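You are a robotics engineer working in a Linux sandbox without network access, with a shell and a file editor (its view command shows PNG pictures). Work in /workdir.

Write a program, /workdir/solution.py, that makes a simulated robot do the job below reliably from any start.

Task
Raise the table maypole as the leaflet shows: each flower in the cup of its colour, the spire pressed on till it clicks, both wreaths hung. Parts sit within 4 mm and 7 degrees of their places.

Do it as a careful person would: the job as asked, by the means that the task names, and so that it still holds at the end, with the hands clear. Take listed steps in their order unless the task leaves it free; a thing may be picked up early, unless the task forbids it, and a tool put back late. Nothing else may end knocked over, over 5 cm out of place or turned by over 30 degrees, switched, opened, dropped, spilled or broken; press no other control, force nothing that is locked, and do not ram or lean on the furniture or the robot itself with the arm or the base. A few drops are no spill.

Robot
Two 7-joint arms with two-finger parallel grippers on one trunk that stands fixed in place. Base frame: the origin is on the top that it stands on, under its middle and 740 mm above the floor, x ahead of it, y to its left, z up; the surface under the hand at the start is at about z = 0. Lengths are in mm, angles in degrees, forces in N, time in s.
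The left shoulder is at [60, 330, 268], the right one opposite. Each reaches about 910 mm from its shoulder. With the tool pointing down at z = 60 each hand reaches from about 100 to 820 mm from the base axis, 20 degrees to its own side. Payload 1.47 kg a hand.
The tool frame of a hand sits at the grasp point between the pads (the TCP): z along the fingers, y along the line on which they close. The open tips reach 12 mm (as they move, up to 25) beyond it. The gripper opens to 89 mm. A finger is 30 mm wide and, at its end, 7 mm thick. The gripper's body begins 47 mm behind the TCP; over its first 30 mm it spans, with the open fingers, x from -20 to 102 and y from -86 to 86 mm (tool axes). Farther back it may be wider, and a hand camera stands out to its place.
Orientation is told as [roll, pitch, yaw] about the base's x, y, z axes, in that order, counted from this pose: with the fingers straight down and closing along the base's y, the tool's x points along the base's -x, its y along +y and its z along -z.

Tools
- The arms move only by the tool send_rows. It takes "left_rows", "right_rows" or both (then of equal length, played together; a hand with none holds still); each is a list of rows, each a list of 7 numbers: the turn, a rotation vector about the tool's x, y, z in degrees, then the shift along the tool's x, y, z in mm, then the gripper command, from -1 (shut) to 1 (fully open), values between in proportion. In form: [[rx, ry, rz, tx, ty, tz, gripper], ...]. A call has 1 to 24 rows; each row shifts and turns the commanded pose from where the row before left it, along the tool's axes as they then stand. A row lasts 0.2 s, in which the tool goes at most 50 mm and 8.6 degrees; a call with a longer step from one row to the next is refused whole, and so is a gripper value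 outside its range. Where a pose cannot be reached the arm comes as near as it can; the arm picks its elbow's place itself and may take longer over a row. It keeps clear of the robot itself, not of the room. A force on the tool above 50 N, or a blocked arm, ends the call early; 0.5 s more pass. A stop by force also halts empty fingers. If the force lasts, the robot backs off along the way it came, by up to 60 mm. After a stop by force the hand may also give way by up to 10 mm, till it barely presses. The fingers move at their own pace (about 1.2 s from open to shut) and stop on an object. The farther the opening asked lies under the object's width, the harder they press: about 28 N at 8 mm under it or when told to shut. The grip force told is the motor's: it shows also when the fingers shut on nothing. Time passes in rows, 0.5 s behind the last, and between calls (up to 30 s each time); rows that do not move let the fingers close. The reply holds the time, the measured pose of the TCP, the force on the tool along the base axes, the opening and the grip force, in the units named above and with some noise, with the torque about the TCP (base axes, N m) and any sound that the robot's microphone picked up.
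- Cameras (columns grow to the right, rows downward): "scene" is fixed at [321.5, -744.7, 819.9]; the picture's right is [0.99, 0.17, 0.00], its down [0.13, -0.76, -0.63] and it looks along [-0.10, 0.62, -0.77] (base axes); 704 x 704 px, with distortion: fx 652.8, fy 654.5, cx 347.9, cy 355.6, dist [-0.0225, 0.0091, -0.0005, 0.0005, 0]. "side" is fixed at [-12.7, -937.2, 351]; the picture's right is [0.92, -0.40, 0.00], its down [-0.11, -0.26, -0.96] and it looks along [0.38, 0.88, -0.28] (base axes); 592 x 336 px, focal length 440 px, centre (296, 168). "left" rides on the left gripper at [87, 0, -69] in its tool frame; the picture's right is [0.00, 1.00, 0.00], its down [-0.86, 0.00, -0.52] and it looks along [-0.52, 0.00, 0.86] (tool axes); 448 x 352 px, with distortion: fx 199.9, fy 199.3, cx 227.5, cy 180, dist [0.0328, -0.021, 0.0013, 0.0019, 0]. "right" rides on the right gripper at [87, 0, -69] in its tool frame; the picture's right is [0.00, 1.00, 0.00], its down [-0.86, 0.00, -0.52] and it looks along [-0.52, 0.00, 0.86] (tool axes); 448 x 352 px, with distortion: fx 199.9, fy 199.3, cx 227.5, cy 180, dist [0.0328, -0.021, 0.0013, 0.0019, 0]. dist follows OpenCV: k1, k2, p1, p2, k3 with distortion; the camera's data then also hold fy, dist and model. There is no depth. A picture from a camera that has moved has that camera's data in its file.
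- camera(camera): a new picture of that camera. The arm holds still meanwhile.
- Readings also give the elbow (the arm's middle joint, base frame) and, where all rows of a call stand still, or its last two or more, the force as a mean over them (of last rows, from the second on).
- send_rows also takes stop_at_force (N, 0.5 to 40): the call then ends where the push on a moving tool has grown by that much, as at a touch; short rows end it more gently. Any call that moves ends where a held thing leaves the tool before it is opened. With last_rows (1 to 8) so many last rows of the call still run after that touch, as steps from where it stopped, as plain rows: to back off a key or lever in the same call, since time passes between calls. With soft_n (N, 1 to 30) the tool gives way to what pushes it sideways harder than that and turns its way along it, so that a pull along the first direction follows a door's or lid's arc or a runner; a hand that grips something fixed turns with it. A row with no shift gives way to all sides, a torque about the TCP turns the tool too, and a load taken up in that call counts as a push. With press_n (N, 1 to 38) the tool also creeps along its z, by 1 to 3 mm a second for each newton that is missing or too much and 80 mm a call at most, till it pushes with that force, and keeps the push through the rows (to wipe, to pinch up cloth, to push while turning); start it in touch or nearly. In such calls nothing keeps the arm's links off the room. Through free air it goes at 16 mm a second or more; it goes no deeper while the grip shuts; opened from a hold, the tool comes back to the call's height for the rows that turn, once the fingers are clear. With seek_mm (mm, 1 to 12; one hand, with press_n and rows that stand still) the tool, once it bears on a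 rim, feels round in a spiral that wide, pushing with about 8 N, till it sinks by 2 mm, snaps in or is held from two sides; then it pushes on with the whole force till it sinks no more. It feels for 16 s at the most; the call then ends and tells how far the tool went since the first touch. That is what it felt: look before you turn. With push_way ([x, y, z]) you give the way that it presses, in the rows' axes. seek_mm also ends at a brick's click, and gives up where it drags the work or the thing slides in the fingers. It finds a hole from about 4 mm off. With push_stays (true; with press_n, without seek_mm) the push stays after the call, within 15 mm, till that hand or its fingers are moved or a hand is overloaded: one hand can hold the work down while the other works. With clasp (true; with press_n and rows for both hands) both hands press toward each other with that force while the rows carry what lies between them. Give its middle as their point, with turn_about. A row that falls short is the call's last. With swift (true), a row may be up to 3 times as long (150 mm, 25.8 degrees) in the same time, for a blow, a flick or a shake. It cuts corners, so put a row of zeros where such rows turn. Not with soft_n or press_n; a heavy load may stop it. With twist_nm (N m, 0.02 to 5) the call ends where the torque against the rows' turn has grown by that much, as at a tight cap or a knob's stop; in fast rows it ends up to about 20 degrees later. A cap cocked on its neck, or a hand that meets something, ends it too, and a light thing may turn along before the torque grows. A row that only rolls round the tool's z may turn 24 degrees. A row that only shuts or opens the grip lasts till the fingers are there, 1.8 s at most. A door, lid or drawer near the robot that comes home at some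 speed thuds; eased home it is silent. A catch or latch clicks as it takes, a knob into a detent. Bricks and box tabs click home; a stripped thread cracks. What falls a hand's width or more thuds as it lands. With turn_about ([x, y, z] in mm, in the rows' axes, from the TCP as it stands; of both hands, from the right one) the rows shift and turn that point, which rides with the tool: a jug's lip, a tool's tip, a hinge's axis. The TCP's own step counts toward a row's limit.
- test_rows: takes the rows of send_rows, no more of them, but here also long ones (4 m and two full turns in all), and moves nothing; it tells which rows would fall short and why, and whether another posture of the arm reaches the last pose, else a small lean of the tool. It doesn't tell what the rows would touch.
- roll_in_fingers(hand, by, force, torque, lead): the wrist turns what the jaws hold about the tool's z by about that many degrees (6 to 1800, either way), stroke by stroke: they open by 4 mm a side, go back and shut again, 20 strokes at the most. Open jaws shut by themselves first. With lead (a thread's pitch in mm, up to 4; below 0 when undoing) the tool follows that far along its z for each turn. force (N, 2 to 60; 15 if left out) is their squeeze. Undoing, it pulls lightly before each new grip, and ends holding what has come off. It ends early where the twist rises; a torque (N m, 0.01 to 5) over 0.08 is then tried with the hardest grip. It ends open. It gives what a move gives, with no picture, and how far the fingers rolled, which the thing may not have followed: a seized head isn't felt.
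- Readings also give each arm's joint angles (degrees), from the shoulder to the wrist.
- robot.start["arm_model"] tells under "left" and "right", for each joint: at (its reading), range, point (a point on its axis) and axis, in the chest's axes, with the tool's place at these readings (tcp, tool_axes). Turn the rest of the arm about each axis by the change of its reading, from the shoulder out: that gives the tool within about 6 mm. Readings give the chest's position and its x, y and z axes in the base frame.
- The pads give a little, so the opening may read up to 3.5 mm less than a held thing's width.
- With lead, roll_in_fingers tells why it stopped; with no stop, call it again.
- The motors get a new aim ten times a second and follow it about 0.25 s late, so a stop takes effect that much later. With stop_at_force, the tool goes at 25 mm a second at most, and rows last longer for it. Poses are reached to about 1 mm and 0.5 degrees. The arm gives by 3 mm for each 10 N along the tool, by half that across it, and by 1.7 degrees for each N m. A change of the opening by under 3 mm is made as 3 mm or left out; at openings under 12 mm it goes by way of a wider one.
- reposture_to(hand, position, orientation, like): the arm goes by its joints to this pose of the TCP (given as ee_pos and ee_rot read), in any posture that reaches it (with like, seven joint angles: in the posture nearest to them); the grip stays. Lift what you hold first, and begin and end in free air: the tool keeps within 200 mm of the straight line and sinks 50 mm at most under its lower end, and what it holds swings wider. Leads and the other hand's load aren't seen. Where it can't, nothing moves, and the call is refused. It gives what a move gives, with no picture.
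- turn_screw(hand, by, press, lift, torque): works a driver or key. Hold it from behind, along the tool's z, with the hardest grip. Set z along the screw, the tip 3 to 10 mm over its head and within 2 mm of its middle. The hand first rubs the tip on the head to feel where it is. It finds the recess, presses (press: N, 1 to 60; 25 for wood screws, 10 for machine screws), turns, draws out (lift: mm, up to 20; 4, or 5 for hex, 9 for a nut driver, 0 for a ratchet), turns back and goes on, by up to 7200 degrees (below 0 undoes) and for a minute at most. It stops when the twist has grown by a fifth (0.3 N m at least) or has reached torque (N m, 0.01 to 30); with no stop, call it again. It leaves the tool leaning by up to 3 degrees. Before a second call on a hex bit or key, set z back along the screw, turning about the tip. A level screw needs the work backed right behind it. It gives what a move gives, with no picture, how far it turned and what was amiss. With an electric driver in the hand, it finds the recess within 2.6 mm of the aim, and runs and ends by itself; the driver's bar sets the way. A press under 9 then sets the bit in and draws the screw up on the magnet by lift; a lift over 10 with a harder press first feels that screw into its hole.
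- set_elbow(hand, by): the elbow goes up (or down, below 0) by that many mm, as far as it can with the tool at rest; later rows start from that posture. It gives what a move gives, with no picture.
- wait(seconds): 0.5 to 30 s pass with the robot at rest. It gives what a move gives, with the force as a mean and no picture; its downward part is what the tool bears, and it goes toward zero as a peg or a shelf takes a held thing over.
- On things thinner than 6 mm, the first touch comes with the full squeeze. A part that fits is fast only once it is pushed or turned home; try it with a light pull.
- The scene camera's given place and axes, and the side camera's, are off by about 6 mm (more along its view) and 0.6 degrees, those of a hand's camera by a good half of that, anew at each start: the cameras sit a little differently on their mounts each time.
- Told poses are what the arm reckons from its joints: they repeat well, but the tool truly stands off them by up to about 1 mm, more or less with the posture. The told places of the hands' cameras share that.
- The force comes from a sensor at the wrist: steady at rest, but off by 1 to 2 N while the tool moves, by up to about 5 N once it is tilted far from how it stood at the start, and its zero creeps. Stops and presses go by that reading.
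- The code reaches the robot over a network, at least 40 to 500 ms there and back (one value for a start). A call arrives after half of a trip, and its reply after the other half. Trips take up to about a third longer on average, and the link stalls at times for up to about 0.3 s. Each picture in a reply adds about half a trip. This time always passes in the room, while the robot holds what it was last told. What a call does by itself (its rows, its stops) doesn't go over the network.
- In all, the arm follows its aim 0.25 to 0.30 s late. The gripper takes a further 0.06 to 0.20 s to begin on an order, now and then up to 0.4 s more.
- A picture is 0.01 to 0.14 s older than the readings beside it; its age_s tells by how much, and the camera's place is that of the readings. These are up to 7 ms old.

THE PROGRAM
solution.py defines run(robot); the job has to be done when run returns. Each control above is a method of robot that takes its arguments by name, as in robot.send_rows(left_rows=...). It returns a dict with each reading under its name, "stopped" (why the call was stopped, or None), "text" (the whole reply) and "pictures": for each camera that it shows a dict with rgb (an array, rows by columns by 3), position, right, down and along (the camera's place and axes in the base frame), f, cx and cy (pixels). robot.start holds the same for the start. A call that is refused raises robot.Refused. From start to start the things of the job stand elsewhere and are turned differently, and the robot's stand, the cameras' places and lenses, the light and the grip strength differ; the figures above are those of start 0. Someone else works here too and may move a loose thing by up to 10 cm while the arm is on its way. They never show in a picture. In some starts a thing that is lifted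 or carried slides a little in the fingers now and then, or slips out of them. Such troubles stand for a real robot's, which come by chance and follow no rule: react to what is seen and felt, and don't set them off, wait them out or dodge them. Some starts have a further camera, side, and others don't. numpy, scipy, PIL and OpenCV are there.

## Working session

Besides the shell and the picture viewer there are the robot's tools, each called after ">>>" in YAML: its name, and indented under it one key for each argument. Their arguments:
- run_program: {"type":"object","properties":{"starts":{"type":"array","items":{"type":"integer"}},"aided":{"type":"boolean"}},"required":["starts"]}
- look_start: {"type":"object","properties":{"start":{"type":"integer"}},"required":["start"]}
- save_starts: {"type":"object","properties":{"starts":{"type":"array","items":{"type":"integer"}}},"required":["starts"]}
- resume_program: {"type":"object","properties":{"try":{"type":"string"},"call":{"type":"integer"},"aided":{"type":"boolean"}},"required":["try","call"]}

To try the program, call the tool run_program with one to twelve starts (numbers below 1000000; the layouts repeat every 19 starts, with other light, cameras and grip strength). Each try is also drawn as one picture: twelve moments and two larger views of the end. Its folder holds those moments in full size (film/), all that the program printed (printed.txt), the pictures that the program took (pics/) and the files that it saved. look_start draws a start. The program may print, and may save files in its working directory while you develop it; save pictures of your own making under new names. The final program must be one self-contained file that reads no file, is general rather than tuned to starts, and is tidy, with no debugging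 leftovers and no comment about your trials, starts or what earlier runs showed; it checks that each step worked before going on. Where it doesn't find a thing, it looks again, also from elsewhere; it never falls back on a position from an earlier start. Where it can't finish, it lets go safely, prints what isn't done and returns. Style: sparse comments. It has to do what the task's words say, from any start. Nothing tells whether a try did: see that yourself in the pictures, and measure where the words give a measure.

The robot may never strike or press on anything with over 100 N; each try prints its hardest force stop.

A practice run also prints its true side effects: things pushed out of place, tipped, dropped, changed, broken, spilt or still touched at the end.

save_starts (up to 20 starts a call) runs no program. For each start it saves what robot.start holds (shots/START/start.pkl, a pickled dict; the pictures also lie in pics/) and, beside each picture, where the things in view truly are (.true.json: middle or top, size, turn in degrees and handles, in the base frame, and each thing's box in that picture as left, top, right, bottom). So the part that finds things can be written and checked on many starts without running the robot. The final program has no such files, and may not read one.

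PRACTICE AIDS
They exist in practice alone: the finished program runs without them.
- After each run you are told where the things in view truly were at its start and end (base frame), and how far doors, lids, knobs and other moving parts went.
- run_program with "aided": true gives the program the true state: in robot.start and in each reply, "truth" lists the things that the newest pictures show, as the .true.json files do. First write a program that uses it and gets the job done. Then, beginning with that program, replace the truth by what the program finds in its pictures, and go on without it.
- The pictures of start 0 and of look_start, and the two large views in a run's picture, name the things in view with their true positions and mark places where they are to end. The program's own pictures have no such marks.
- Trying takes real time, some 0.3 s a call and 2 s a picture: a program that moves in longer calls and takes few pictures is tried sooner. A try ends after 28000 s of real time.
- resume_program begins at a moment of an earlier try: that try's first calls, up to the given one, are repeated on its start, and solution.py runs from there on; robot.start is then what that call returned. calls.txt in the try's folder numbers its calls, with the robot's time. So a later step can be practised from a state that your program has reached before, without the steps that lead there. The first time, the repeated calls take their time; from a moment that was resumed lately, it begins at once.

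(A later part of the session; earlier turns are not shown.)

```bash
cd /workdir && wc -l src/* && ls runs
```

```text
  200 src/10_geometry.py
   83 src/20_kit.py
  393 src/30_motion.py
  270 src/40_sight.py
  193 src/50_parts.py
  201 src/60_scene.py
  258 src/70_job.py
   98 src/90_mech.py
   76 src/91_wreath.py
   45 src/92_data.py
   64 src/95_log.py
   40 src/base0.py
 1921 total
002_start3
003_start7
004_start7
005_start0
006_start7
007_start7
008_start7
009_start7
010_start7
011_start7
012_start7
013_start7
014_start0
014_start16
014_start20
014_start32
014_start41
014_start5
015_start7
016_start7
017_start7
```

```bash
cd /workdir && cat src/70_job.py
```

```text
# ---------------------------------------------------------------- the job

PLAY = 14.0
HOVER = shift(z=55)


class Job:
    def __init__(self, robot):
        self.rig = Rig(robot)
        self.scene = Scene(self.rig)
        self.clicked = False

    def steps(self, part, seat, in_hand):
        """The tool's poses along the part's route, the last at its site."""
        site = part.site(part.base.pose)
        return [site @ shift(*offset) @ seat @ inv(in_hand) for offset in part.route + [(0, 0, 0)]]

    def seat_options(self, part, in_hand, width):
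        routes = np.array([self.steps(part, seat, in_hand) for seat in part.seats])
        routes = routes[routes[:, -1, 2, 2] < 0.15]
        if not len(routes):
            return []
        poses = np.concatenate([routes, (routes[:, 1:] + routes[:, :-1]) / 2, routes[:, -1:] @ shift(z=-25)], axis=1)
        gaps = hand_gap(poses.reshape(-1, 4, 4), width + PLAY, self.scene.solids(part)).reshape(len(routes), -1).min(axis=1)
        return [(8 * max(0, 14 - gap) + max(0, angle(route[0, :3, 2], -Z) - 35), route[0], list(route[1:]))
                for route, gap in zip(routes, gaps) if gap > 2]

    def aside_options(self, part, in_hand, width):
        """Ways to lay the held part on a free stretch of the table, as it lay before."""
        solids, balls = self.scene.solids(part), part.balls(np.eye(4))
        lie = frame(R=part.home[:3, :3])
        lie[:3, 3] = -put(lie, balls[:, :3]).mean(axis=0)
        lie[2, 3] -= put(lie, balls[:, :3])[:, 2].min()
        poses = np.array([frame(spot) @ turn(Z, yaw) @ lie for spot in lattice(range(160, 480, 40), range(-520, 521, 40), [0])
                          for yaw in range(0, 360, 45)])
        room = clearance(spread(poses, balls) * (1, 1, 0) + (0, 0, 100), 0, [s.at(shift(z=100 - s.T[2, 3])) for s in solids], 45)
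        costs = 3 * (45 - room) + 0.1 * np.linalg.norm(poses[:, :2, 3] - part.home[:2, 3], axis=1) + self.rig.dice.uniform(0, 40, len(poses))
        best = [i for i in np.argsort(costs)[:40] if room[i] > 12]
        tools = poses[best] @ inv(in_hand)
        return [(costs[i], HOVER @ T, [T]) for i, T in zip(best, tools) if hand_gap([shift(z=3) @ T], width + PLAY, solids)[0] > 2]

    def grip_options(self, part):
        """(cost, tool pose, width, opening) for each hold that the fingers can get at."""
        fixed, loose, options = self.scene.fixed(), self.scene.loose(part), []
        for width, choices in part.grips():
            poses, found = part.pose @ np.array([G for _, G in choices]), []
            descent = np.concatenate([shift(z=z) @ poses for z in (0, 14, 28, 42)])
            for play in (PLAY, 7.0):
                hard, soft, own = (hand_gap(descent, width + play, solids).reshape(4, -1).min(axis=0) for solids in (fixed, loose, part.solids()))
                hard = np.minimum(hard, hand_gap(poses, width, fixed))
                costs = [c for c, _ in choices] + 10 * np.maximum(0, 3 - hard) + np.maximum(0, 12 - soft) ** 2 + 4 * (PLAY - play)
                found += [(costs[k], poses[k], width, width + play) for k in np.flatnonzero((hard > 0.8) & (soft > -1.5) & (own > 1.5))]
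            options += sorted(found, key=lambda option: option[0])[:1]
        return options

    def plan_grip(self, arm, part, onward):
        """The grip that serves best both for taking the part and for where it goes: (path, tool pose, width, opening) or None."""
        grips, tried, plans = self.grip_options(part), set(), []
        options = [(cost, HOVER @ T, [T, HOVER @ T]) for cost, T, *_ in grips]
        widest, solids = max([grip[3] for grip in grips], default=0), self.scene.solids(part)
        for i, path, whole, cost, joints in arm.ways(options, self.scene.obstacles(), widest):
            if len(tried) > (12 if plans else 40) or plans and cost > min(p[0] for p in plans) - 40:
                break
            if (i, joints[6] > 0) not in tried:
                tried.add((i, joints[6] > 0))
                _, T, width, _ = grips[i]
                in_hand = inv(T) @ part.pose
                way = next(arm.ways(onward(part, in_hand, width), solids, width, part.balls(in_hand), (HOVER @ T, joints), 1), None)
                if way and arm.can_follow(whole):
                    plans.append((cost + way[3], path, *grips[i][1:]))
        return min(plans, key=lambda p: p[0])[1:] if plans else None

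    def fetch(self, part, onward):
        """Takes the part up and returns the arm that holds it, or None if neither can."""
        for arm in self.scene.nearest_arms(part.middle()):
            if not self.scene.inspect(arm, part):
                continue
            part.home = part.pose
            plan = self.plan_grip(arm, part, onward)
            if plan is None:
                self.scene.park(arm)
                plan = self.plan_grip(arm, part, onward)
            if plan:
                self.take(arm, part, *plan)
                return arm
        return None

    def take(self, arm, part, path, grasp, width, opening):
        in_hand = inv(grasp) @ part.pose
        arm.grip(opening)
        arm.follow(path)
        arm.trail.append(path)
        guess = Guess(part.shape, part.pose, (0.8, 0.8, 0.3, 0.3, 0.3, 1))
        fit([guess], [self.scene.snap(arm)], self.scene.solids(part), reaches=(3, 1.5, 1))
        if guess.match < 0.35:
            raise Trouble(f"the {part.name} is not under the hand")
        part.pose, grasp = guess.pose, guess.pose @ inv(in_hand)
        if arm.creep(grasp) and apart(arm.pose, grasp)[0] > 3:
            arm.move(HOVER @ grasp)
            raise Trouble(f"the fingers met something on the way to the {part.name}")
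        arm.grip(0)
        if not -4 < arm.width - width < 3:
            arm.grip(opening)
            arm.move(HOVER @ grasp)
            raise Trouble(f"the fingers missed the {part.name}")
        in_hand[[0, 2], 3] = (inv(arm.pose) @ part.pose)[[0, 2], 3]
        arm.load, part.in_hand, part.width = part, in_hand, width
        arm.move(HOVER @ grasp, size=12.0)

    def lay_aside(self, arm, part):
        self.scene.park(self.rig.other(arm))
        options = self.aside_options(part, part.in_hand, part.width)
        options.append((200, HOVER @ part.home @ inv(part.in_hand), [part.home @ inv(part.in_hand)]))
        i = arm.travel(options, self.scene.obstacles())
        if i is None:
            raise Trouble(f"no place to lay the {part.name} down")
        arm.feel(shift(z=-10) @ options[i][2][0], 4)
        self.let_go(arm, part)

    def measure(self, arm, part, views):
        """Measures the held part and its site, with the hand's own camera and the other views given."""
        part.pose = arm.pose @ part.in_hand
        guesses = self.scene.refit(arm, [self.scene.snap(arm)] + views, part)
        part.in_hand = inv(arm.pose) @ part.pose
        foot = guesses[self.scene.foot]
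        if foot.total > 150 and foot.match < 0.3:
            self.scene.hunt(self.scene.foot, self.scene.foot.middle())
            raise Trouble("the foot has been moved")
        return min(guesses[part].match, guesses[part.base].match) > 0.35

    def watch(self, arm, part):
        """The other hand's views of the held part and its site."""
        other, site = self.rig.other(arm), part.site(part.base.pose)
        part.pose = arm.pose @ part.in_hand
        marks = part.marks()
        marks = marks[np.argsort(np.linalg.norm(marks - site[:3, 3], axis=1))[:6]]
        sink = put(site, (0, 0, 0)) - put(site, part.route[0])
        room = part.solids() + [s for way in (sink, sink - 45 * arm.pose[:3, 2]) for s in placed(arm.solids(), frame(way))]
        return self.scene.look_at(other, np.vstack([marks, put(site, lattice([0], [0], (14, 18, 22, 26)))]), 2, 190,
                                  (10, 25, 40), [part.base], room)

    def miss(self, part):
        """The nearest seat, and the part's pose from there."""
        site = part.site(part.base.pose)
        seat = min(part.seats, key=lambda S: apart(site @ S, part.pose)[1])
        return seat, inv(site) @ part.pose @ inv(seat)

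    def set_in(self, arm, part):
        """Brings the held part to its site and leaves it there."""
        other, watched = self.rig.other(arm), not isinstance(part, Flower) or part.home[2, 2] < 0.9
        for _ in range(8):
            options = self.seat_options(part, part.in_hand, part.width)
            if arm.travel(options, self.scene.obstacles()) is None:
                self.scene.park(other)
                if arm.travel(options, self.scene.obstacles()) is None:
                    break
            seen = self.measure(arm, part, self.watch(arm, part) if watched else [])
            steps = self.steps(part, self.miss(part)[0], part.in_hand)
            if seen and np.all(np.array(apart(arm.pose, steps[0])) < ((12, 8) if watched else (4, 4))):
                if self.push_home(arm, part, steps):
                    self.measure(arm, part, [self.scene.snap(other)] if watched else [])
                    if abs(self.miss(part)[1][2, 3]) < 5:
                        return self.finish(arm, part)
                arm.move(*steps[-2::-1], size=10.0)
            watched = True
        raise Trouble(f"the {part.name} would not go in")

    def push_home(self, arm, part, steps):
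        """Follows the route and tells whether the part got to its end."""
        hover, entry, goal = steps
        up = unit(entry[:3, 3] - goal[:3, 3])
        arm.move(hover, size=10.0)
        if arm.creep(entry, 0.35) and isinstance(part, Wreath):
            return False
        sink = (goal[:3, 3] - arm.pose[:3, 3]) @ up + (0.5 if isinstance(part, Wreath) else -4)
        arm.feel(frame(sink * up) @ arm.aim, 4)
        return (arm.pose[:3, 3] - goal[:3, 3]) @ up < 6

    def finish(self, arm, part):
        scene = self.scene
        if part is scene.spire:
            for force in (10, 15, 20):
                self.clicked = "snap" in arm.press(-scene.mast.pose[:3, 2], force, rows=5).get("heard", "")
                if self.clicked:
                    break
            arm.press(-Z, 1.5)
        if part in (scene.mast, scene.bar):
            self.straighten(arm, part)
        self.let_go(arm, part)
        part.seated = True

    def straighten(self, arm, part):
        """Turns the held mast or crossbar about the mast's lower end till it stands true to the foot."""
        mast = self.scene.mast
        true = frame(put(mast.pose, (0, 0, TENON / 2)), self.scene.foot.pose[:3, :3]) @ shift(z=-TENON / 2)
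        true = true if part is mast else part.site(true)
        goal = min((true @ seat for seat in part.seats), key=lambda T: apart(T, part.pose)[1]) @ inv(part.in_hand)
        goal[2, 3] += 0.3
        arm.feel(goal, 8)
        part.pose = arm.pose @ part.in_hand

    def let_go(self, arm, part):
        part.pose = arm.pose @ part.in_hand
        arm.grip(part.width + PLAY)
        arm.load, part.in_hand = None, None
        arm.move(arm.aim @ shift(z=-48), size=12.0)

    def sits(self, part, guess):
        miss = self.miss(part)[1]
        return guess.match > 0.35 and np.linalg.norm(miss[:3, 3]) < 4 and angle(miss[:3, 2], Z) < 10

    def confirm(self, arm, part):
        """Checks that the part has stayed at its site."""
        scene = self.scene
        views = [scene.snap(arm)] + ([] if isinstance(part, Flower) else [scene.snap(self.rig.other(arm))])
        if self.sits(part, scene.refit(arm, views, part)[part]):
            return
        if not self.sits(part, scene.refit(arm, scene.look_at(arm, part.marks(), 3, 200, (20, 35, 50), [part]), part)[part]):
            part.seated = False
            raise Trouble(f"the {part.name} did not stay")

    def install(self, part):
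        for _ in range(6):
            try:
                arm = self.fetch(part, self.seat_options)
                if arm:
                    self.set_in(arm, part)
                    return self.confirm(arm, part)
                arm = self.fetch(part, self.aside_options)
                if arm:
                    self.lay_aside(arm, part)
            except Trouble as trouble:
                print(trouble)
                self.recover(part)
        raise Trouble(f"the {part.name} could not be put in place")

    def recover(self, part):
        for arm in (self.rig.left, self.rig.right):
            if arm.load is part and arm.width < part.width - 5:
                arm.load, part.in_hand = None, None
                self.scene.hunt(part, arm.pose[:3, 3])
            elif arm.load is part:
                self.lay_aside(arm, part)

    def run(self):
        self.scene.explore()
        for part in self.scene.parts:
            self.install(part)
        self.scene.park(self.rig.left, self.rig.right)


def run(robot):
    job = Job(robot)
    try:
        job.run()
    except Trouble as trouble:
        print(trouble)
```

```bash
cd /workdir && cat src/10_geometry.py src/20_kit.py
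```

```text
"""Raises the table maypole: flowers, mast, crossbar, spire, wreaths. Lengths in mm, angles in degrees."""
import contextlib
import functools
import itertools

import cv2
import numpy as np
from scipy.spatial.transform import Rotation

X, Y, Z = np.eye(3)
DOWN = np.diag([-1.0, 1.0, -1.0])


class Trouble(Exception):
    """A step that did not work out."""


# ---------------------------------------------------------------- geometry

def unit(v):
    return v / np.maximum(np.linalg.norm(v, axis=-1, keepdims=True), 1e-9)


def frame(p=(0, 0, 0), R=None):
    T = np.eye(4)
    T[:3, 3] = p
    if R is not None:
        T[:3, :3] = R
    return T


def shift(x=0.0, y=0.0, z=0.0):
    return frame((x, y, z))


def turn(axis, degrees=1.0):
    return frame(R=cv2.Rodrigues(np.radians(np.asarray(axis, float) * degrees))[0])


def nudge(six):
    return frame(six[:3], turn(six[3:])[:3, :3])


def inv(T):
    return frame(-T[:3, :3].T @ T[:3, 3], T[:3, :3].T)


def put(T, points):
    return np.asarray(points, float) @ T[:3, :3].T + T[:3, 3]


def turn_of(R):
    return Rotation.from_matrix(R[..., :3, :3]).as_rotvec(degrees=True)


def angle(a, b):
    return np.degrees(np.arccos(np.clip(unit(a) @ unit(b), -1, 1)))


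def heading(v):
    return np.degrees(np.arctan2(v[1], v[0]))


def wrap(degrees, period=360.0):
    return (degrees + period / 2) % period - period / 2


def apart(A, B):
    return np.linalg.norm(A[:3, 3] - B[:3, 3]), np.linalg.norm(turn_of(inv(A) @ B))


def along(p, z, x=None):
    """The frame at p with this z axis and its x axis nearest to x."""
    z = unit(np.asarray(z, float))
    if x is None:
        x = X if abs(z[2]) > 0.9 else Z
    y = unit(np.cross(z, x))
    return frame(p, np.column_stack([np.cross(y, z), y, z]))


def level(T):
    return frame(T[:3, 3]) @ turn(Z, heading(T[:3, 0]))


def looking_down(p, yaw=0.0, pitch=0.0):
    return frame(p) @ turn(Z, yaw) @ turn(Y, pitch) @ frame(R=DOWN)


@functools.lru_cache(maxsize=None)
def prism(half, is_round, taper):
    """A prism's planes, and points along its edges: each with its direction and the normals of its two faces, as long as these are broad."""
    a = np.radians(np.arange(0, 360, 18))
    ring = 1.008 * np.column_stack([np.cos(a), np.sin(a)]) if is_round else np.array([(1, -1), (1, 1), (-1, 1), (-1, -1)])
    low, high = (np.column_stack([ring * half[:2] * k, np.full(len(ring), z)]) for k, z in ((1, -half[2]), (taper, half[2])))
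    sides = unit(np.cross(np.roll(low, -1, axis=0) - low, high - low))
    planes = np.vstack([np.column_stack([sides, np.sum(sides * low, axis=1)]), (0, 0, 1, half[2]), (0, 0, -1, half[2])])
    edges, spacing = [], max(2.5, min(half[:2]) / 5)
    for i, j in zip(range(len(ring)), np.roll(range(len(ring)), -1)):
        across = 2 * planes[i, 3]
        breadths = (1e5, 1e5) if is_round else (2 * planes[j, 3], across)
        for p, q, faces in ((low[i], low[j], (sides[i] * 2 * half[2], -Z * across)),
                            (high[i], high[j], (sides[i] * 2 * half[2], Z * across)),
                            (low[j], high[j], (sides[i] * breadths[0], sides[j] * breadths[1]))):
            length = np.linalg.norm(q - p)
            count = round(length / spacing) or int(p[2] == q[2] and i % np.ceil(spacing / length / 1.5) == 0)
            edges += [(p + (q - p) * (k + 0.5) / count, (q - p) / length, *faces) for k in range(count)]
    return np.resize(planes, (22, 4)), np.array(edges)


class Solid:
    """A box, or a round (and maybe tapered) prism about its own z, with a skin of given thickness."""

    def __init__(self, colour, T, half, is_round=False, taper=1.0, skin=0.0):
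        self.colour, self.T, self.half = colour, T, np.asarray(half, float)
        self.is_round, self.taper, self.skin = is_round, taper, skin

    def at(self, T):
        return Solid(self.colour, T @ self.T, self.half, self.is_round, self.taper, self.skin)

    def reach(self):
        return np.abs(self.T[:3, :3]) @ (self.half * max(1, self.taper)) + self.skin

    def prism(self):
        half = np.round(self.half + self.skin, 0 if self.skin else 2)
        return prism(tuple(half), self.is_round or self.skin > 0, self.taper)

    def planes(self):
        planes = self.prism()[0]
        normals = planes[:, :3] @ self.T[:3, :3].T
        return np.column_stack([normals, planes[:, 3] + normals @ self.T[:3, 3]])

    def edges(self):
        edges = self.prism()[1] @ self.T[:3, :3].T
        edges[:, 0] += self.T[:3, 3]
        return edges

    def distance(self, points):
        q = np.abs((points - self.T[:3, 3]) @ self.T[:3, :3])
        if self.is_round:
            q = np.column_stack([np.hypot(q[:, 0], q[:, 1]) - self.half[0] * max(1, self.taper),
                                 q[:, 2] - self.half[2]])
        else:
            q = q - self.half
        return np.linalg.norm(np.maximum(q, 0), axis=1) + np.minimum(q.max(axis=1), 0) - self.skin


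def box(colour, xs, ys, zs):
    span = np.array([xs, ys, zs], float)
    return Solid(colour, frame(span.mean(axis=1)), np.abs(span[:, 1] - span[:, 0]) / 2)


def rod(colour, zs, radius, top_radius=None, at=(0, 0)):
    return Solid(colour, shift(*at, np.mean(zs)), (radius, radius, (zs[1] - zs[0]) / 2), True,
                 (top_radius or radius) / radius)


def capsule(a, b, radius):
    a, b = np.asarray(a, float), np.asarray(b, float)
    return Solid("robot", along((a + b) / 2, b - a), (0, 0, np.linalg.norm(b - a) / 2), skin=radius)


def placed(solids, T):
    return [s.at(T) for s in solids]


def hits(origin, points, solids):
    """Where the rays from origin through the points enter each solid: 1 is at the point, inf is a miss."""
    rays = points - origin
    middle = unit(unit(rays).mean(axis=0))
    cone = np.arccos(np.clip(unit(rays) @ middle, -1, 1)).max()
    offsets = np.array([s.T[:3, 3] - origin for s in solids])
    sizes = np.array([np.linalg.norm(s.half * max(1, s.taper) + s.skin) for s in solids]) / np.linalg.norm(offsets, axis=1)
    near = np.flatnonzero((sizes >= 1) | (np.arccos(np.clip(unit(offsets) @ middle, -1, 1)) < cone + np.arcsin(np.minimum(sizes, 1))))
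    entry = np.full((len(points), len(solids)), np.inf)
    if len(near):
        planes = np.array([solids[i].planes for i in near], np.float32).transpose(1, 0, 2)
        rate = planes[..., :3] @ rays.T.astype(np.float32)
        rate[rate == 0] = 1e-9
        t = (planes[..., 3] - planes[..., :3] @ origin.astype(np.float32))[..., None] / rate
        enter, leave = np.where(rate < 0, t, -np.inf).max(axis=0), np.where(rate > 0, t, np.inf).min(axis=0)
        entry[:, near] = np.where((enter < leave) & (enter > 0), enter, np.inf).T
    return entry


def clearance(centres, radii, solids, cap=25.0):
    """Least gap to the table and the solids, for each of N poses of a set of balls (N x M x 3)."""
    points = centres.reshape(-1, 3)
    r = np.broadcast_to(radii, centres.shape[:2]).ravel()
    gap = np.minimum(points[:, 2] - r, cap)
    low, high = (points - r[:, None] - cap).T.copy(), (points + r[:, None] + cap).T.copy()
    for s in solids:
        a, b = s.T[:3, 3] - s.reach, s.T[:3, 3] + s.reach
        near = np.flatnonzero((low[2] < b[2]) & (low[1] < b[1]) & (high[1] > a[1]) & (low[0] < b[0]) & (high[0] > a[0]))
        if len(near):
            gap[near] = np.minimum(gap[near], s.distance(points[near]) - r[near])
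    return gap.reshape(centres.shape[:2]).min(axis=1)


# ---------------------------------------------------------------- the kit

COLOURS = ("white", "blue", "yellow", "red", "purple", "orange", "pink")
CUP_RING, CUP_TOP, CUP_FLOOR, SOCKET_TOP, BOARD_TOP = 58.0, 34.5, 21.0, 43.0, 9.0
TENON, SHOULDER, PIN_FOOT, MAST_LENGTH = 23.0, 176.0, 192.0, 205.0
BAR_HEIGHT, HOOK_OUT, HOOK_FLOOR = 16.0, 80.0, -32.0
WREATH_RING, WREATH_TUBE = 22.5, 5.5


def cup_at(colour):
    a = np.radians(COLOURS.index(colour) * 360 / 7 - 90)
    return CUP_RING * np.cos(a), CUP_RING * np.sin(a)


def foot_shape():
    solids = [rod("moss", (0, 20), 80), box("green", (-14.5, 14.5), (-12, 12), (20, SOCKET_TOP)),
              box("dark", (-7.7, 7.7), (-5.3, 5.3), (SOCKET_TOP, SOCKET_TOP + 0.05))]
    for c in COLOURS:
        solids += [rod(c, (20, CUP_TOP), 10.2, at=cup_at(c)), rod("dark", (CUP_TOP, CUP_TOP + 0.05), 3.9, at=cup_at(c))]
    return solids


def flower_shape(colour):
    petals = [rod(colour, (36.5, 44.9), 4.4, at=(8.6 * np.cos(a), 8.6 * np.sin(a))) for a in np.radians(np.arange(30, 360, 60))]
    button = rod("dark" if colour in ("yellow", "orange") else "yellow", (44.9, 46.2), 4)
    return [rod("green", (0, 36.5), 3.1), rod(colour, (36.5, 44.9), 11), button] + petals


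def mast_shape():
    return [box("wood", (-7, 7), (-4.7, 4.7), (0.7, TENON)), rod("green", (TENON, SHOULDER), 8),
            box("wood", (-6, 6), (-4.2, 4.2), (SHOULDER, PIN_FOOT)), rod("gold", (PIN_FOOT, MAST_LENGTH), 2.3)]


def crossbar_shape():
    solids = [box("green", (-94.7, 94.7), (-8.7, 8.7), (0, BAR_HEIGHT)),
              box("dark", (-6.5, 6.5), (-4.6, 4.6), (BAR_HEIGHT, BAR_HEIGHT + 0.05))]
    for x in (-HOOK_OUT, HOOK_OUT):
        xs = (x - 2.8, x + 2.8)
        solids += [box("gold", xs, (8.5, 11), (HOOK_FLOOR - 3, 13)), box("gold", xs, (-11, 11), (HOOK_FLOOR - 3, HOOK_FLOOR)),
                   box("gold", xs, (-11, -8.5), (HOOK_FLOOR, HOOK_FLOOR + 4))]
    return solids


def spire_shape():
    bulb = [(56, 4.5), (59.5, 8), (63.5, 10.2), (67.5, 10.7), (72, 8.8), (77, 5), (82, 1.2)]
    return [rod("green", (0, 56), 8, 6.5)] + [rod("gold", (a[0], b[0]), a[1], b[1]) for a, b in zip(bulb, bulb[1:])]


def wreath_shape():
    return [Solid("green", turn(Z, a) @ shift(WREATH_RING) @ turn(X, 90), (WREATH_TUBE, WREATH_TUBE, 4.2), True)
            for a in range(0, 360, 18)]


def pole_board_shape():
    """In the frame of the crossbar as it is delivered."""
    solids = [box("board", (-145, 145), (-115, 205), (0, BOARD_TOP))]
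    solids += [box("wood", (x - 6, x + 6), (-21, 21), (BOARD_TOP, 53)) for x in (-45, 45)]
    solids += [box("wood", (x - 5, x + 5), (y - 6, y + 6), (BOARD_TOP, 27)) for x in (-49, 46) for y in (-83, -55)]
    return solids + [box("wood", (-108, 108), (y - 3.5, y + 3.5), (BOARD_TOP, 26)) for y in (80, 100)]


def flower_board_shape():
    solids = [box("board", (-145, 145), (-160, 160), (0, BOARD_TOP))]
    for y in (-110, -40):
        solids.append(box("pale", (-114, 114), (y - 12, y + 12), (BOARD_TOP, 23)))
        solids += [rod("dark", (23, 23.05), 4, at=(x, y)) for x in (-90, -30, 30, 90)]
    return solids


def leaflet_shape():
    sheet = Solid("paper", shift(0, -9, 133) @ turn(X, -30), (212, 4, 156))
    return [sheet, box("paper", (-212, 212), (-85, 98), (0, 4)), box("paper", (-150, 150), (30, 98), (0, 190))]


def stand_shape():
    solids = [rod("robot", (0, 95), 48), box("robot", (-112, 76), (-27, 27), (93, 117)),
              capsule((5, 0, 115), (-120, 0, 700), 20)]
    for y in (-330, 330):
        solids += [rod("robot", (0, 14), 64, at=(60, y)), rod("robot", (0, 220), 48, at=(60, y)),
                   capsule((60, y, 255), (60, y, 280), 70), box("robot", (-45, 20), (y - 25, y + 25), (0, 70))]
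    return solids
```

```bash
cd /workdir && cat src/30_motion.py
```

```text
# ---------------------------------------------------------------- the arms

FULL_OPEN = 88.8
TRANSIT_GAP = 14.0
EYE = frame((86.7, 0, -69.7)) @ turn(Y, -31.15) @ turn(Z, 90)


def tip_reach(width):
    """How far the fingertips stand beyond the TCP; the fingers ride on 55 mm links."""
    return np.sqrt(55.0 ** 2 - (35.5 - (FULL_OPEN - width) / 2) ** 2) - 30.0


@functools.lru_cache(maxsize=None)
def hand_balls(width):
    tip, face = tip_reach(width), width / 2
    balls = []
    for s in (-1, 1):
        balls += [(x, s * (face + 3.5), tip - z, 3.5) for x in (-11.5, -4, 4, 11.5) for z in (3.5, 10, 17)]
        balls += [(x, s * (face + y), tip - 0.5, 0.5) for x in (-14.5, 0, 14.5) for y in (0.5, 6.5)]
        balls += [(x, s * (face + 6), tip - z, 6) for x in (-9.5, 0, 9.5) for z in (25, 34)]
        balls += [(0, s * (face + y), tip - z, r) for y, z, r in ((13, 48, 13), (22, 62, 13), (31, 76, 13))]
    balls += [(x, y, -58, 11) for x in (-15, 15) for y in (-45, -22, 0, 22, 45)]
    balls += [(0, y, z, r) for y in (-24, 0, 24) for z, r in ((-80, 31), (-110, 36), (-140, 39))]
    balls += [(-45, 0, z, 19) for z in (-90, -112)]
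    balls += [(93, 0, -80, 24), (72, 0, -103, 12), (53, 0, -118, 12)]
    return np.array(balls, float)


def hand_shape(width):
    tip, face = tip_reach(width), width / 2
    solids = [box("robot", (-40, 40), (-58, 58), (-170, -46))]
    for s in (-1, 1):
        solids += [box("robot", (-x, x), (s * (face + inner), s * (face + outer)), (tip - back, tip - front))
                   for x, inner, outer, back, front in ((15.5, 0, 8, 22, -0.5), (16.5, 0, 15, 42, 18), (18, 3, 30, 62, 38), (18, 3, 50, 90, 55))]
    return solids


def tool_vector(T):
    """Place, lean (as a level rotation vector) and yaw of a tool pose."""
    axis = np.cross(-Z, T[:3, 2])
    lean = unit(axis) * angle(-Z, T[:3, 2])
    return np.r_[T[:3, 3], lean[:2], heading((turn(-lean)[:3, :3] @ T[:3, :3] @ DOWN)[:, 0])]


def tool_frames(V):
    v = V.reshape(-1, 6)
    lean = Rotation.from_rotvec(np.column_stack([v[:, 3:5], np.zeros(len(v))]), degrees=True)
    T = np.tile(np.eye(4), (len(v), 1, 1))
    T[:, :3, :3] = (lean * Rotation.from_rotvec(v[:, 5:] * Z, degrees=True)).as_matrix() @ DOWN
    T[:, :3, 3] = v[:, :3]
    return T.reshape(V.shape[:-1] + (4, 4))


def spread(T, balls):
    return np.einsum("nij,mj->nmi", T[:, :3, :3], balls[:, :3]) + T[:, None, :3, 3]


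def hand_gap(poses, width, solids):
    balls = hand_balls(round(width))
    return clearance(spread(np.asarray(poses), balls), balls[:, 3], solids)


def is_clear(path, solids, width, load=None):
    """Whether hand and load keep their distance; near the path's ends less room will do."""
    s = np.r_[0, path.steps(12)]
    T = tool_frames(path.at(s))
    gap = hand_gap(T, width, solids)
    if load is not None:
        gap = np.minimum(gap, clearance(spread(T, load), load[:, 3], solids))
    needed = np.minimum(TRANSIT_GAP, np.minimum(gap[0] + 0.12 * s, gap[-1] + 0.12 * (s[-1] - s)) - 1.5)
    return gap[-1] > 1 and np.all(gap >= needed)


def eye_poses(eye, target, yaws):
    """Tool poses, each with a cost, that put the hand's camera at eye with the target in the clear part of its picture."""
    ray, middle = unit(np.asarray(target, float) - eye), unit(np.array([-0.27, 0, 1]))
    for yaw in yaws:
        upright = looking_down((0, 0, 0), yaw)
        swing = unit(np.cross(put(upright, middle), ray)) * angle(put(upright, middle), ray)
        for share in (0, 0.3, 0.55, 0.75, 0.9):
            R = turn(swing, share) @ upright
            x, y, z = ray @ R[:3, :3]
            if z > 0 and -0.05 < -x / z < 0.5 and abs(y / z) < 0.5:
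                yield 0.6 * share * np.linalg.norm(swing), frame(eye) @ R @ frame(-EYE[:3, 3])
                break


class Path:
    """A line through tool vectors; a degree counts as 5 mm."""

    def __init__(self, knots):
        self.knots = np.array(knots)
        step = np.diff(self.knots, axis=0)
        size = np.maximum(np.linalg.norm(step[:, :3], axis=1), 5 * np.linalg.norm(step[:, 3:], axis=1))
        self.marks = np.r_[0, np.cumsum(size + 1e-6)]
        self.length = self.marks[-1]

    def at(self, s):
        return np.column_stack([np.interp(s, self.marks, k) for k in self.knots.T])

    def then(self, poses):
        knots = list(self.knots)
        for T in poses:
            v = tool_vector(T)
            v[5] = knots[-1][5] + wrap(v[5] - knots[-1][5])
            knots.append(v)
        return Path(knots)

    def steps(self, size):
        cuts = [np.linspace(a, b, int(np.ceil((b - a) / size)) + 1)[1:]
                for a, b in zip(self.marks, self.marks[1:]) if b - a > 1e-3]
        return np.concatenate(cuts) if cuts else self.marks[-1:]


class Arm:
    SAMPLES = 44

    def __init__(self, rig, side):
        self.rig, self.side = rig, side
        self.sign = 1 if side == "left" else -1
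        start = rig.robot.start
        model = start["arm_model"][side]
        chest = frame(start["chest position"], np.array(start["chest axes"]).T)
        self.zero, self.limits = np.array(model["at"]), np.array(model["range"])
        self.points = put(chest, model["point"])
        self.axes = unit(np.array(model["axis"]) @ chest[:3, :3].T)
        self.tool = chest @ frame(model["tcp"], np.array(model["tool_axes"]).T)
        self.skews = np.array([np.cross(np.eye(3), a) for a in self.axes])
        self.aim, self.opening, self.load, self.lens = None, FULL_OPEN, None, np.eye(4)
        self.trail = []
        self.read(start)
        self.ready_pose = looking_down((380, self.sign * 500, 320), self.sign * 70)
        self.ready_joints = self.solve(self.ready_pose, np.array([-25, -30, 0, 130, 0, 75, -130.0]))

    def read(self, reply):
        key = self.side + "_"
        R = Rotation.from_euler("xyz", reply[key + "ee_rot"], degrees=True).as_matrix() @ DOWN
        self.pose = frame(reply[key + "ee_pos"], R)
        self.joints = np.array(reply[key + "joint angles"], float)
        self.width, self.squeeze = reply[key + "gripper_width"], reply[key + "grasp_force"]
        self.force = np.array(reply.get(key + "mean force", reply[key + "wrist_force"]), float)
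        if self.aim is None or np.any(np.array(apart(self.aim, self.pose)) > (2.5, 1.0)):
            self.aim = self.pose

    def forward(self, q):
        a = np.radians(q - self.zero)[..., None, None]
        turns = np.eye(3) + np.sin(a) * self.skews + (1 - np.cos(a)) * (self.skews @ self.skews)
        R, t = np.tile(np.eye(3), (len(q), 1, 1)), np.zeros((len(q), 3))
        points, axes = np.empty((len(q), 7, 3)), np.empty((len(q), 7, 3))
        for i in range(7):
            points[:, i], axes[:, i] = R @ self.points[i] + t, R @ self.axes[i]
            R = R @ turns[:, i]
            t = points[:, i] - R @ self.points[i]
        return R @ self.tool[:3, 3] + t, R @ self.tool[:3, :3], points, axes

    def step_toward(self, q, T):
        p, R, points, axes = self.forward(q)
        miss = np.column_stack([(T[:, :3, 3] - p) / 300, np.cross(R, T[:, :3, :3], axis=1).sum(axis=2) / 2])
        J = np.concatenate([np.cross(axes, p[:, None] - points) / 300, axes], axis=2)
        gain = np.linalg.solve(J.transpose(0, 2, 1) @ J + 1e-4 * np.eye(6), miss[..., None])
        return q + np.clip(np.degrees((J @ gain)[..., 0]), -25, 25), np.linalg.norm(miss, axis=1) * 300

    def solve(self, T, q):
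        q = q[None]
        for _ in range(40):
            q, _ = self.step_toward(q, T[None])
        return q[0]

    def predict(self, q, paths):
        """The joint angles along each path as the arm will choose them, and a cost: inf if it cannot follow."""
        T = tool_frames(np.array([p.at(np.linspace(0, p.length, self.SAMPLES)) for p in paths]))
        q, track, worst = np.tile(q, (len(paths), 1)), [], np.zeros(len(paths))
        for i in range(self.SAMPLES):
            q, _ = self.step_toward(q, T[:, i])
            q, miss = self.step_toward(q, T[:, i])
            worst = np.maximum(worst, miss)
            track.append(q)
        track = np.stack(track, axis=1)
        room = np.minimum(track - self.limits[:, 0], self.limits[:, 1] - track)
        needed = np.minimum(room[:, :1] - 0.5, [8, 6, 8, 3, 8, 6, 7])
        tight = (np.maximum(0, 1 - room[:, 3:].min(axis=1) / [30, 30, 30, 18, 30, 30, 30]) ** 2).sum(axis=1)
        travel = np.abs(np.diff(track, axis=1)).max(axis=2).sum(axis=1)
        twist = np.abs(track[:, -1, 2]) + 0.3 * np.abs(track[:, -1, 4]) + 5 * np.maximum(0, 20 - track[:, -1, 5])
        cost = 0.3 * travel + 150 * tight + 0.3 * twist + 0.05 * np.array([p.length for p in paths])
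        return track, np.where((room >= needed).all(axis=(1, 2)) & (worst < 6), cost, np.inf)

    def bones(self, q):
        p, R, points, axes = self.forward(q)
        shoulder, elbow, wrist, flange = points[:, 1], points[:, 3], points[:, 4], points[:, 6]
        back = axes[:, 4] * np.sign(np.sum(axes[:, 4] * (elbow - wrist), axis=1))[:, None]
        return [(shoulder, elbow, 62), (elbow, wrist + 250 * back, 58), (wrist + 250 * back, wrist, 58),
                (wrist - 22 * axes[:, 5], wrist + 22 * axes[:, 5], 54), (flange - 112 * R[:, :, 2], flange - 10 * R[:, :, 2], 46)]

    def link_balls(self, q):
        balls = [(a + (b - a) * u, r) for (a, b, r), n in zip(self.bones(q)[1:], (2, 7, 2, 4)) for u in np.linspace(0, 1, n)]
        return np.stack([c for c, _ in balls], axis=1), np.array([r for _, r in balls], float)

    def links(self):
        return [capsule(a[0], b[0], r) for a, b, r in self.bones(self.joints[None])]

    def blockers(self):
        """What of the robot may stand in the way of this hand's camera."""
        other = self.rig.other(self)
        return placed(hand_shape(self.width), self.pose) + self.links()[:2] + other.solids()

    def solids(self):
        camera = box("robot", (38, 118), (-24, 24), (-125, -58))
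        return placed(hand_shape(self.width) + [camera], self.pose) + self.links()

    def link_gaps(self, tracks, solids):
        return clearance(*self.link_balls(tracks.reshape(-1, 7)), solids).reshape(tracks.shape[:-1])

    def rows(self, path, marks, start=None):
        rows, before = [], self.aim if start is None else start
        for T in tool_frames(path.at(marks)):
            step = inv(before) @ T
            rows.append([float(v) for v in (*turn_of(step), *step[:3, 3], self.grip_command())])
            before = T
        return rows

    def grip_command(self):
        return float(np.clip(2 * self.opening / FULL_OPEN - 1, -1, 1))

    def can_follow(self, path):
        size = max(60.0, path.length / max(1, 23 - len(path.marks)))
        try:
            reply = self.rig.robot.test_rows(**{self.side + "_rows": self.rows(path, path.steps(size))})
        except self.rig.robot.Refused:
            return False
        return "would fall short" not in reply["text"]

    def send(self, rows, **options):
        reply = self.rig.robot.send_rows(**{self.side + "_rows": rows}, **options)
        for row in rows:
            self.aim = self.aim @ frame(row[3:6], turn(row[:3])[:3, :3])
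        if reply["stopped"] or "press_n" in options:
            self.aim = None
        return self.rig.read(reply)

    def still(self, count=2):
        return [[0.0] * 6 + [self.grip_command()] for _ in range(count)]

    def follow(self, path, size=38.0, mend=True):
        rows = self.rows(path, path.steps(size)) + self.still(1)
        for i in range(0, len(rows), 24):
            reply = self.send(rows[i:i + 24])
            if reply["stopped"]:
                raise Trouble(f"the {self.side} arm was stopped: {reply['stopped']}")
        goal = tool_frames(path.knots[-1])
        if np.any(np.array(apart(self.pose, goal)) > (4, 2)):
            if not mend or apart(self.pose, goal)[0] > 15:
                raise Trouble(f"the {self.side} arm fell short")
            self.follow(self.line(goal), size, False)

    def line(self, *poses):
        return Path([tool_vector(self.aim)]).then(poses)

    def move(self, *poses, size=30.0):
        self.follow(self.line(*poses), size)

    def feel(self, goal, force=5.0, size=3.0):
        """Moves toward the goal till something pushes back; tells whether something did."""
        path = self.line(goal)
        rows = self.rows(path, path.steps(size)) + self.still(1)
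        return any(self.send(rows[i:i + 24], stop_at_force=force)["stopped"] for i in range(0, len(rows), 24))

    def creep(self, goal, within=0.7):
        """Feels its way to the goal, making up for what the joints' friction leaves; tells whether it touched."""
        way, drift = unit(goal[:3, 3] - self.aim[:3, 3]), np.zeros(3)
        for short in (6, 2, 0, 0, 0, 0):
            if self.feel(frame(drift - short * way) @ goal):
                return True
            miss = goal[:3, 3] - short * way - self.pose[:3, 3]
            if not short and np.linalg.norm(miss - 0.7 * (miss @ way) * way) < within:
                break
            drift += 0.8 * miss
        return False

    def press(self, way, force, rows=2, **options):
        way = [float(v) for v in self.pose[:3, :3].T @ way]
        return self.send(self.still(rows), press_n=force, push_way=way, **options)

    def grip(self, opening):
        self.opening = opening
        self.send(self.still(1))

    def open_wide(self, solids):
        if self.load is None and self.opening < FULL_OPEN and hand_gap([self.pose], FULL_OPEN, solids)[0] > 5:
            self.grip(FULL_OPEN)

    def routes(self, start, goal, detours):
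        """Candidate ways between two tool poses: up, across and down, or else by points picked at random."""
        a, b = tool_vector(start), tool_vector(goal)
        near = a[5] + wrap(b[5] - a[5])
        for yaw in (near, near - 360 * np.sign(near - a[5] or 1)):
            b = np.r_[b[:5], yaw]
            for _ in range(detours):
                yield Path([a, self.detour(a, b), self.detour(b, a), b])
            if detours:
                continue
            if np.linalg.norm(a[:3] - b[:3]) < 260:
                yield Path([a, b])
            for height in (140, 220, 310):
                up, over = (np.r_[v[:2], max(v[2], height), v[3:]] for v in (a, b))
                yield Path([a, up, over, b])
                mid = (up + over) / 2
                yield Path([a, up, np.r_[max(mid[0], 400), mid[1] * 0.7, mid[2], 0, 0, mid[5]], over, b])

    def detour(self, a, b):
        dice = self.rig.dice
        back = -tool_frames(a)[:3, 2] * dice.uniform(0, 120)
        place = a[:3] + back + np.r_[dice.normal(0, 1, 2) * dice.uniform(0, 110), dice.uniform(0, 220)]
        place[2] = min(place[2], max(a[2], 380))
        return np.r_[place, a[3:5] * dice.uniform(0, 1), a[5] + (b[5] - a[5]) * dice.uniform(0, 0.5)]

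    def ways(self, options, solids, width, load=None, start=None, rounds=3):
        """Yields (index, path, path with the option's further poses, cost, last joints) for clear ways, the cheapest first.

        An option is (cost, pose to travel to, poses that are to follow in straight lines)."""
        pose, joints = start or (self.aim, self.joints)
        solids = solids + self.rig.other(self).solids()
        for k in range(rounds if options else 0):
            found = [(i, p, p.then(after)) for i, (_, goal, after) in enumerate(options)
                     for p in self.routes(pose, goal, k and max(3, 80 // len(options)))]
            tracks, costs = self.predict(joints, [whole for _, _, whole in found])
            costs = costs + [options[i][0] for i, _, _ in found]
            best = np.argsort(costs)[:min(250, np.isfinite(costs).sum())]
            if not len(best):
                continue
            gaps = self.link_gaps(tracks[best][:, 1::3], solids)
            costs = costs[best] + 3 * (25 - gaps[:, -1]) + (25 - gaps.min(axis=1))
            least = min(3.0, self.link_gaps(joints[None], solids)[0] - 2)
            for m in np.argsort(costs):
                i, path, whole = found[best[m]]
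                track = tracks[best[m]]
                if gaps[m].min() > least and is_clear(path, solids, width, load) and self.link_gaps(track, solids).min() > least:
                    yield i, path, whole, costs[m], track[-1]

    def plan(self, options, solids, width=None):
        load = None if self.load is None else self.load.balls(self.load.in_hand)
        for i, path, whole, *_ in itertools.islice(self.ways(options, solids, width or self.width, load), 14):
            if self.can_follow(whole):
                return i, path
        return None, None

    def travel(self, options, solids):
        """Goes to the best option that can be reached and returns its index, or None."""
        i, path = self.plan(options, solids)
        if path is not None:
            self.follow(path)
            self.trail.append(path)
        return i

    def retrace(self, solids):
        """Goes back along the last way it came, if that is still clear."""
        if not self.trail:
            return False
        path = Path([tool_vector(self.aim)]).then(tool_frames(self.trail[-1].at(np.r_[0, self.trail.pop().steps(300)][::-1])))
        if not is_clear(path, solids + self.rig.other(self).solids(), self.width):
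            return False
        self.follow(path)
        return True

    def park(self, solids):
        """Goes to the side and takes the ready posture there."""
        if np.abs(self.joints - self.ready_joints).max() < 25:
            return
        spots = [(abs(yaw), self.ready_pose @ turn(Z, yaw), []) for yaw in (0, -60, 60, -120, 120)]
        while self.travel(spots, solids) is None:
            if not self.retrace(solids):
                return
        self.trail = []
        if np.abs(self.joints - self.ready_joints).max() >= 25:
            rpy = Rotation.from_matrix(self.ready_pose[:3, :3] @ DOWN).as_euler("xyz", degrees=True)
            with contextlib.suppress(self.rig.robot.Refused):
                self.rig.read(self.rig.robot.reposture_to(hand=self.side, position=self.ready_pose[:3, 3].tolist(),
                                                          orientation=rpy.tolist(), like=self.ready_joints.tolist()))


class Rig:
    def __init__(self, robot):
        self.robot, self.dice = robot, np.random.default_rng(0)
        self.left, self.right = Arm(self, "left"), Arm(self, "right")

    def other(self, arm):
        return self.right if arm is self.left else self.left

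    def read(self, reply):
        self.left.read(reply)
        self.right.read(reply)
        return reply
```

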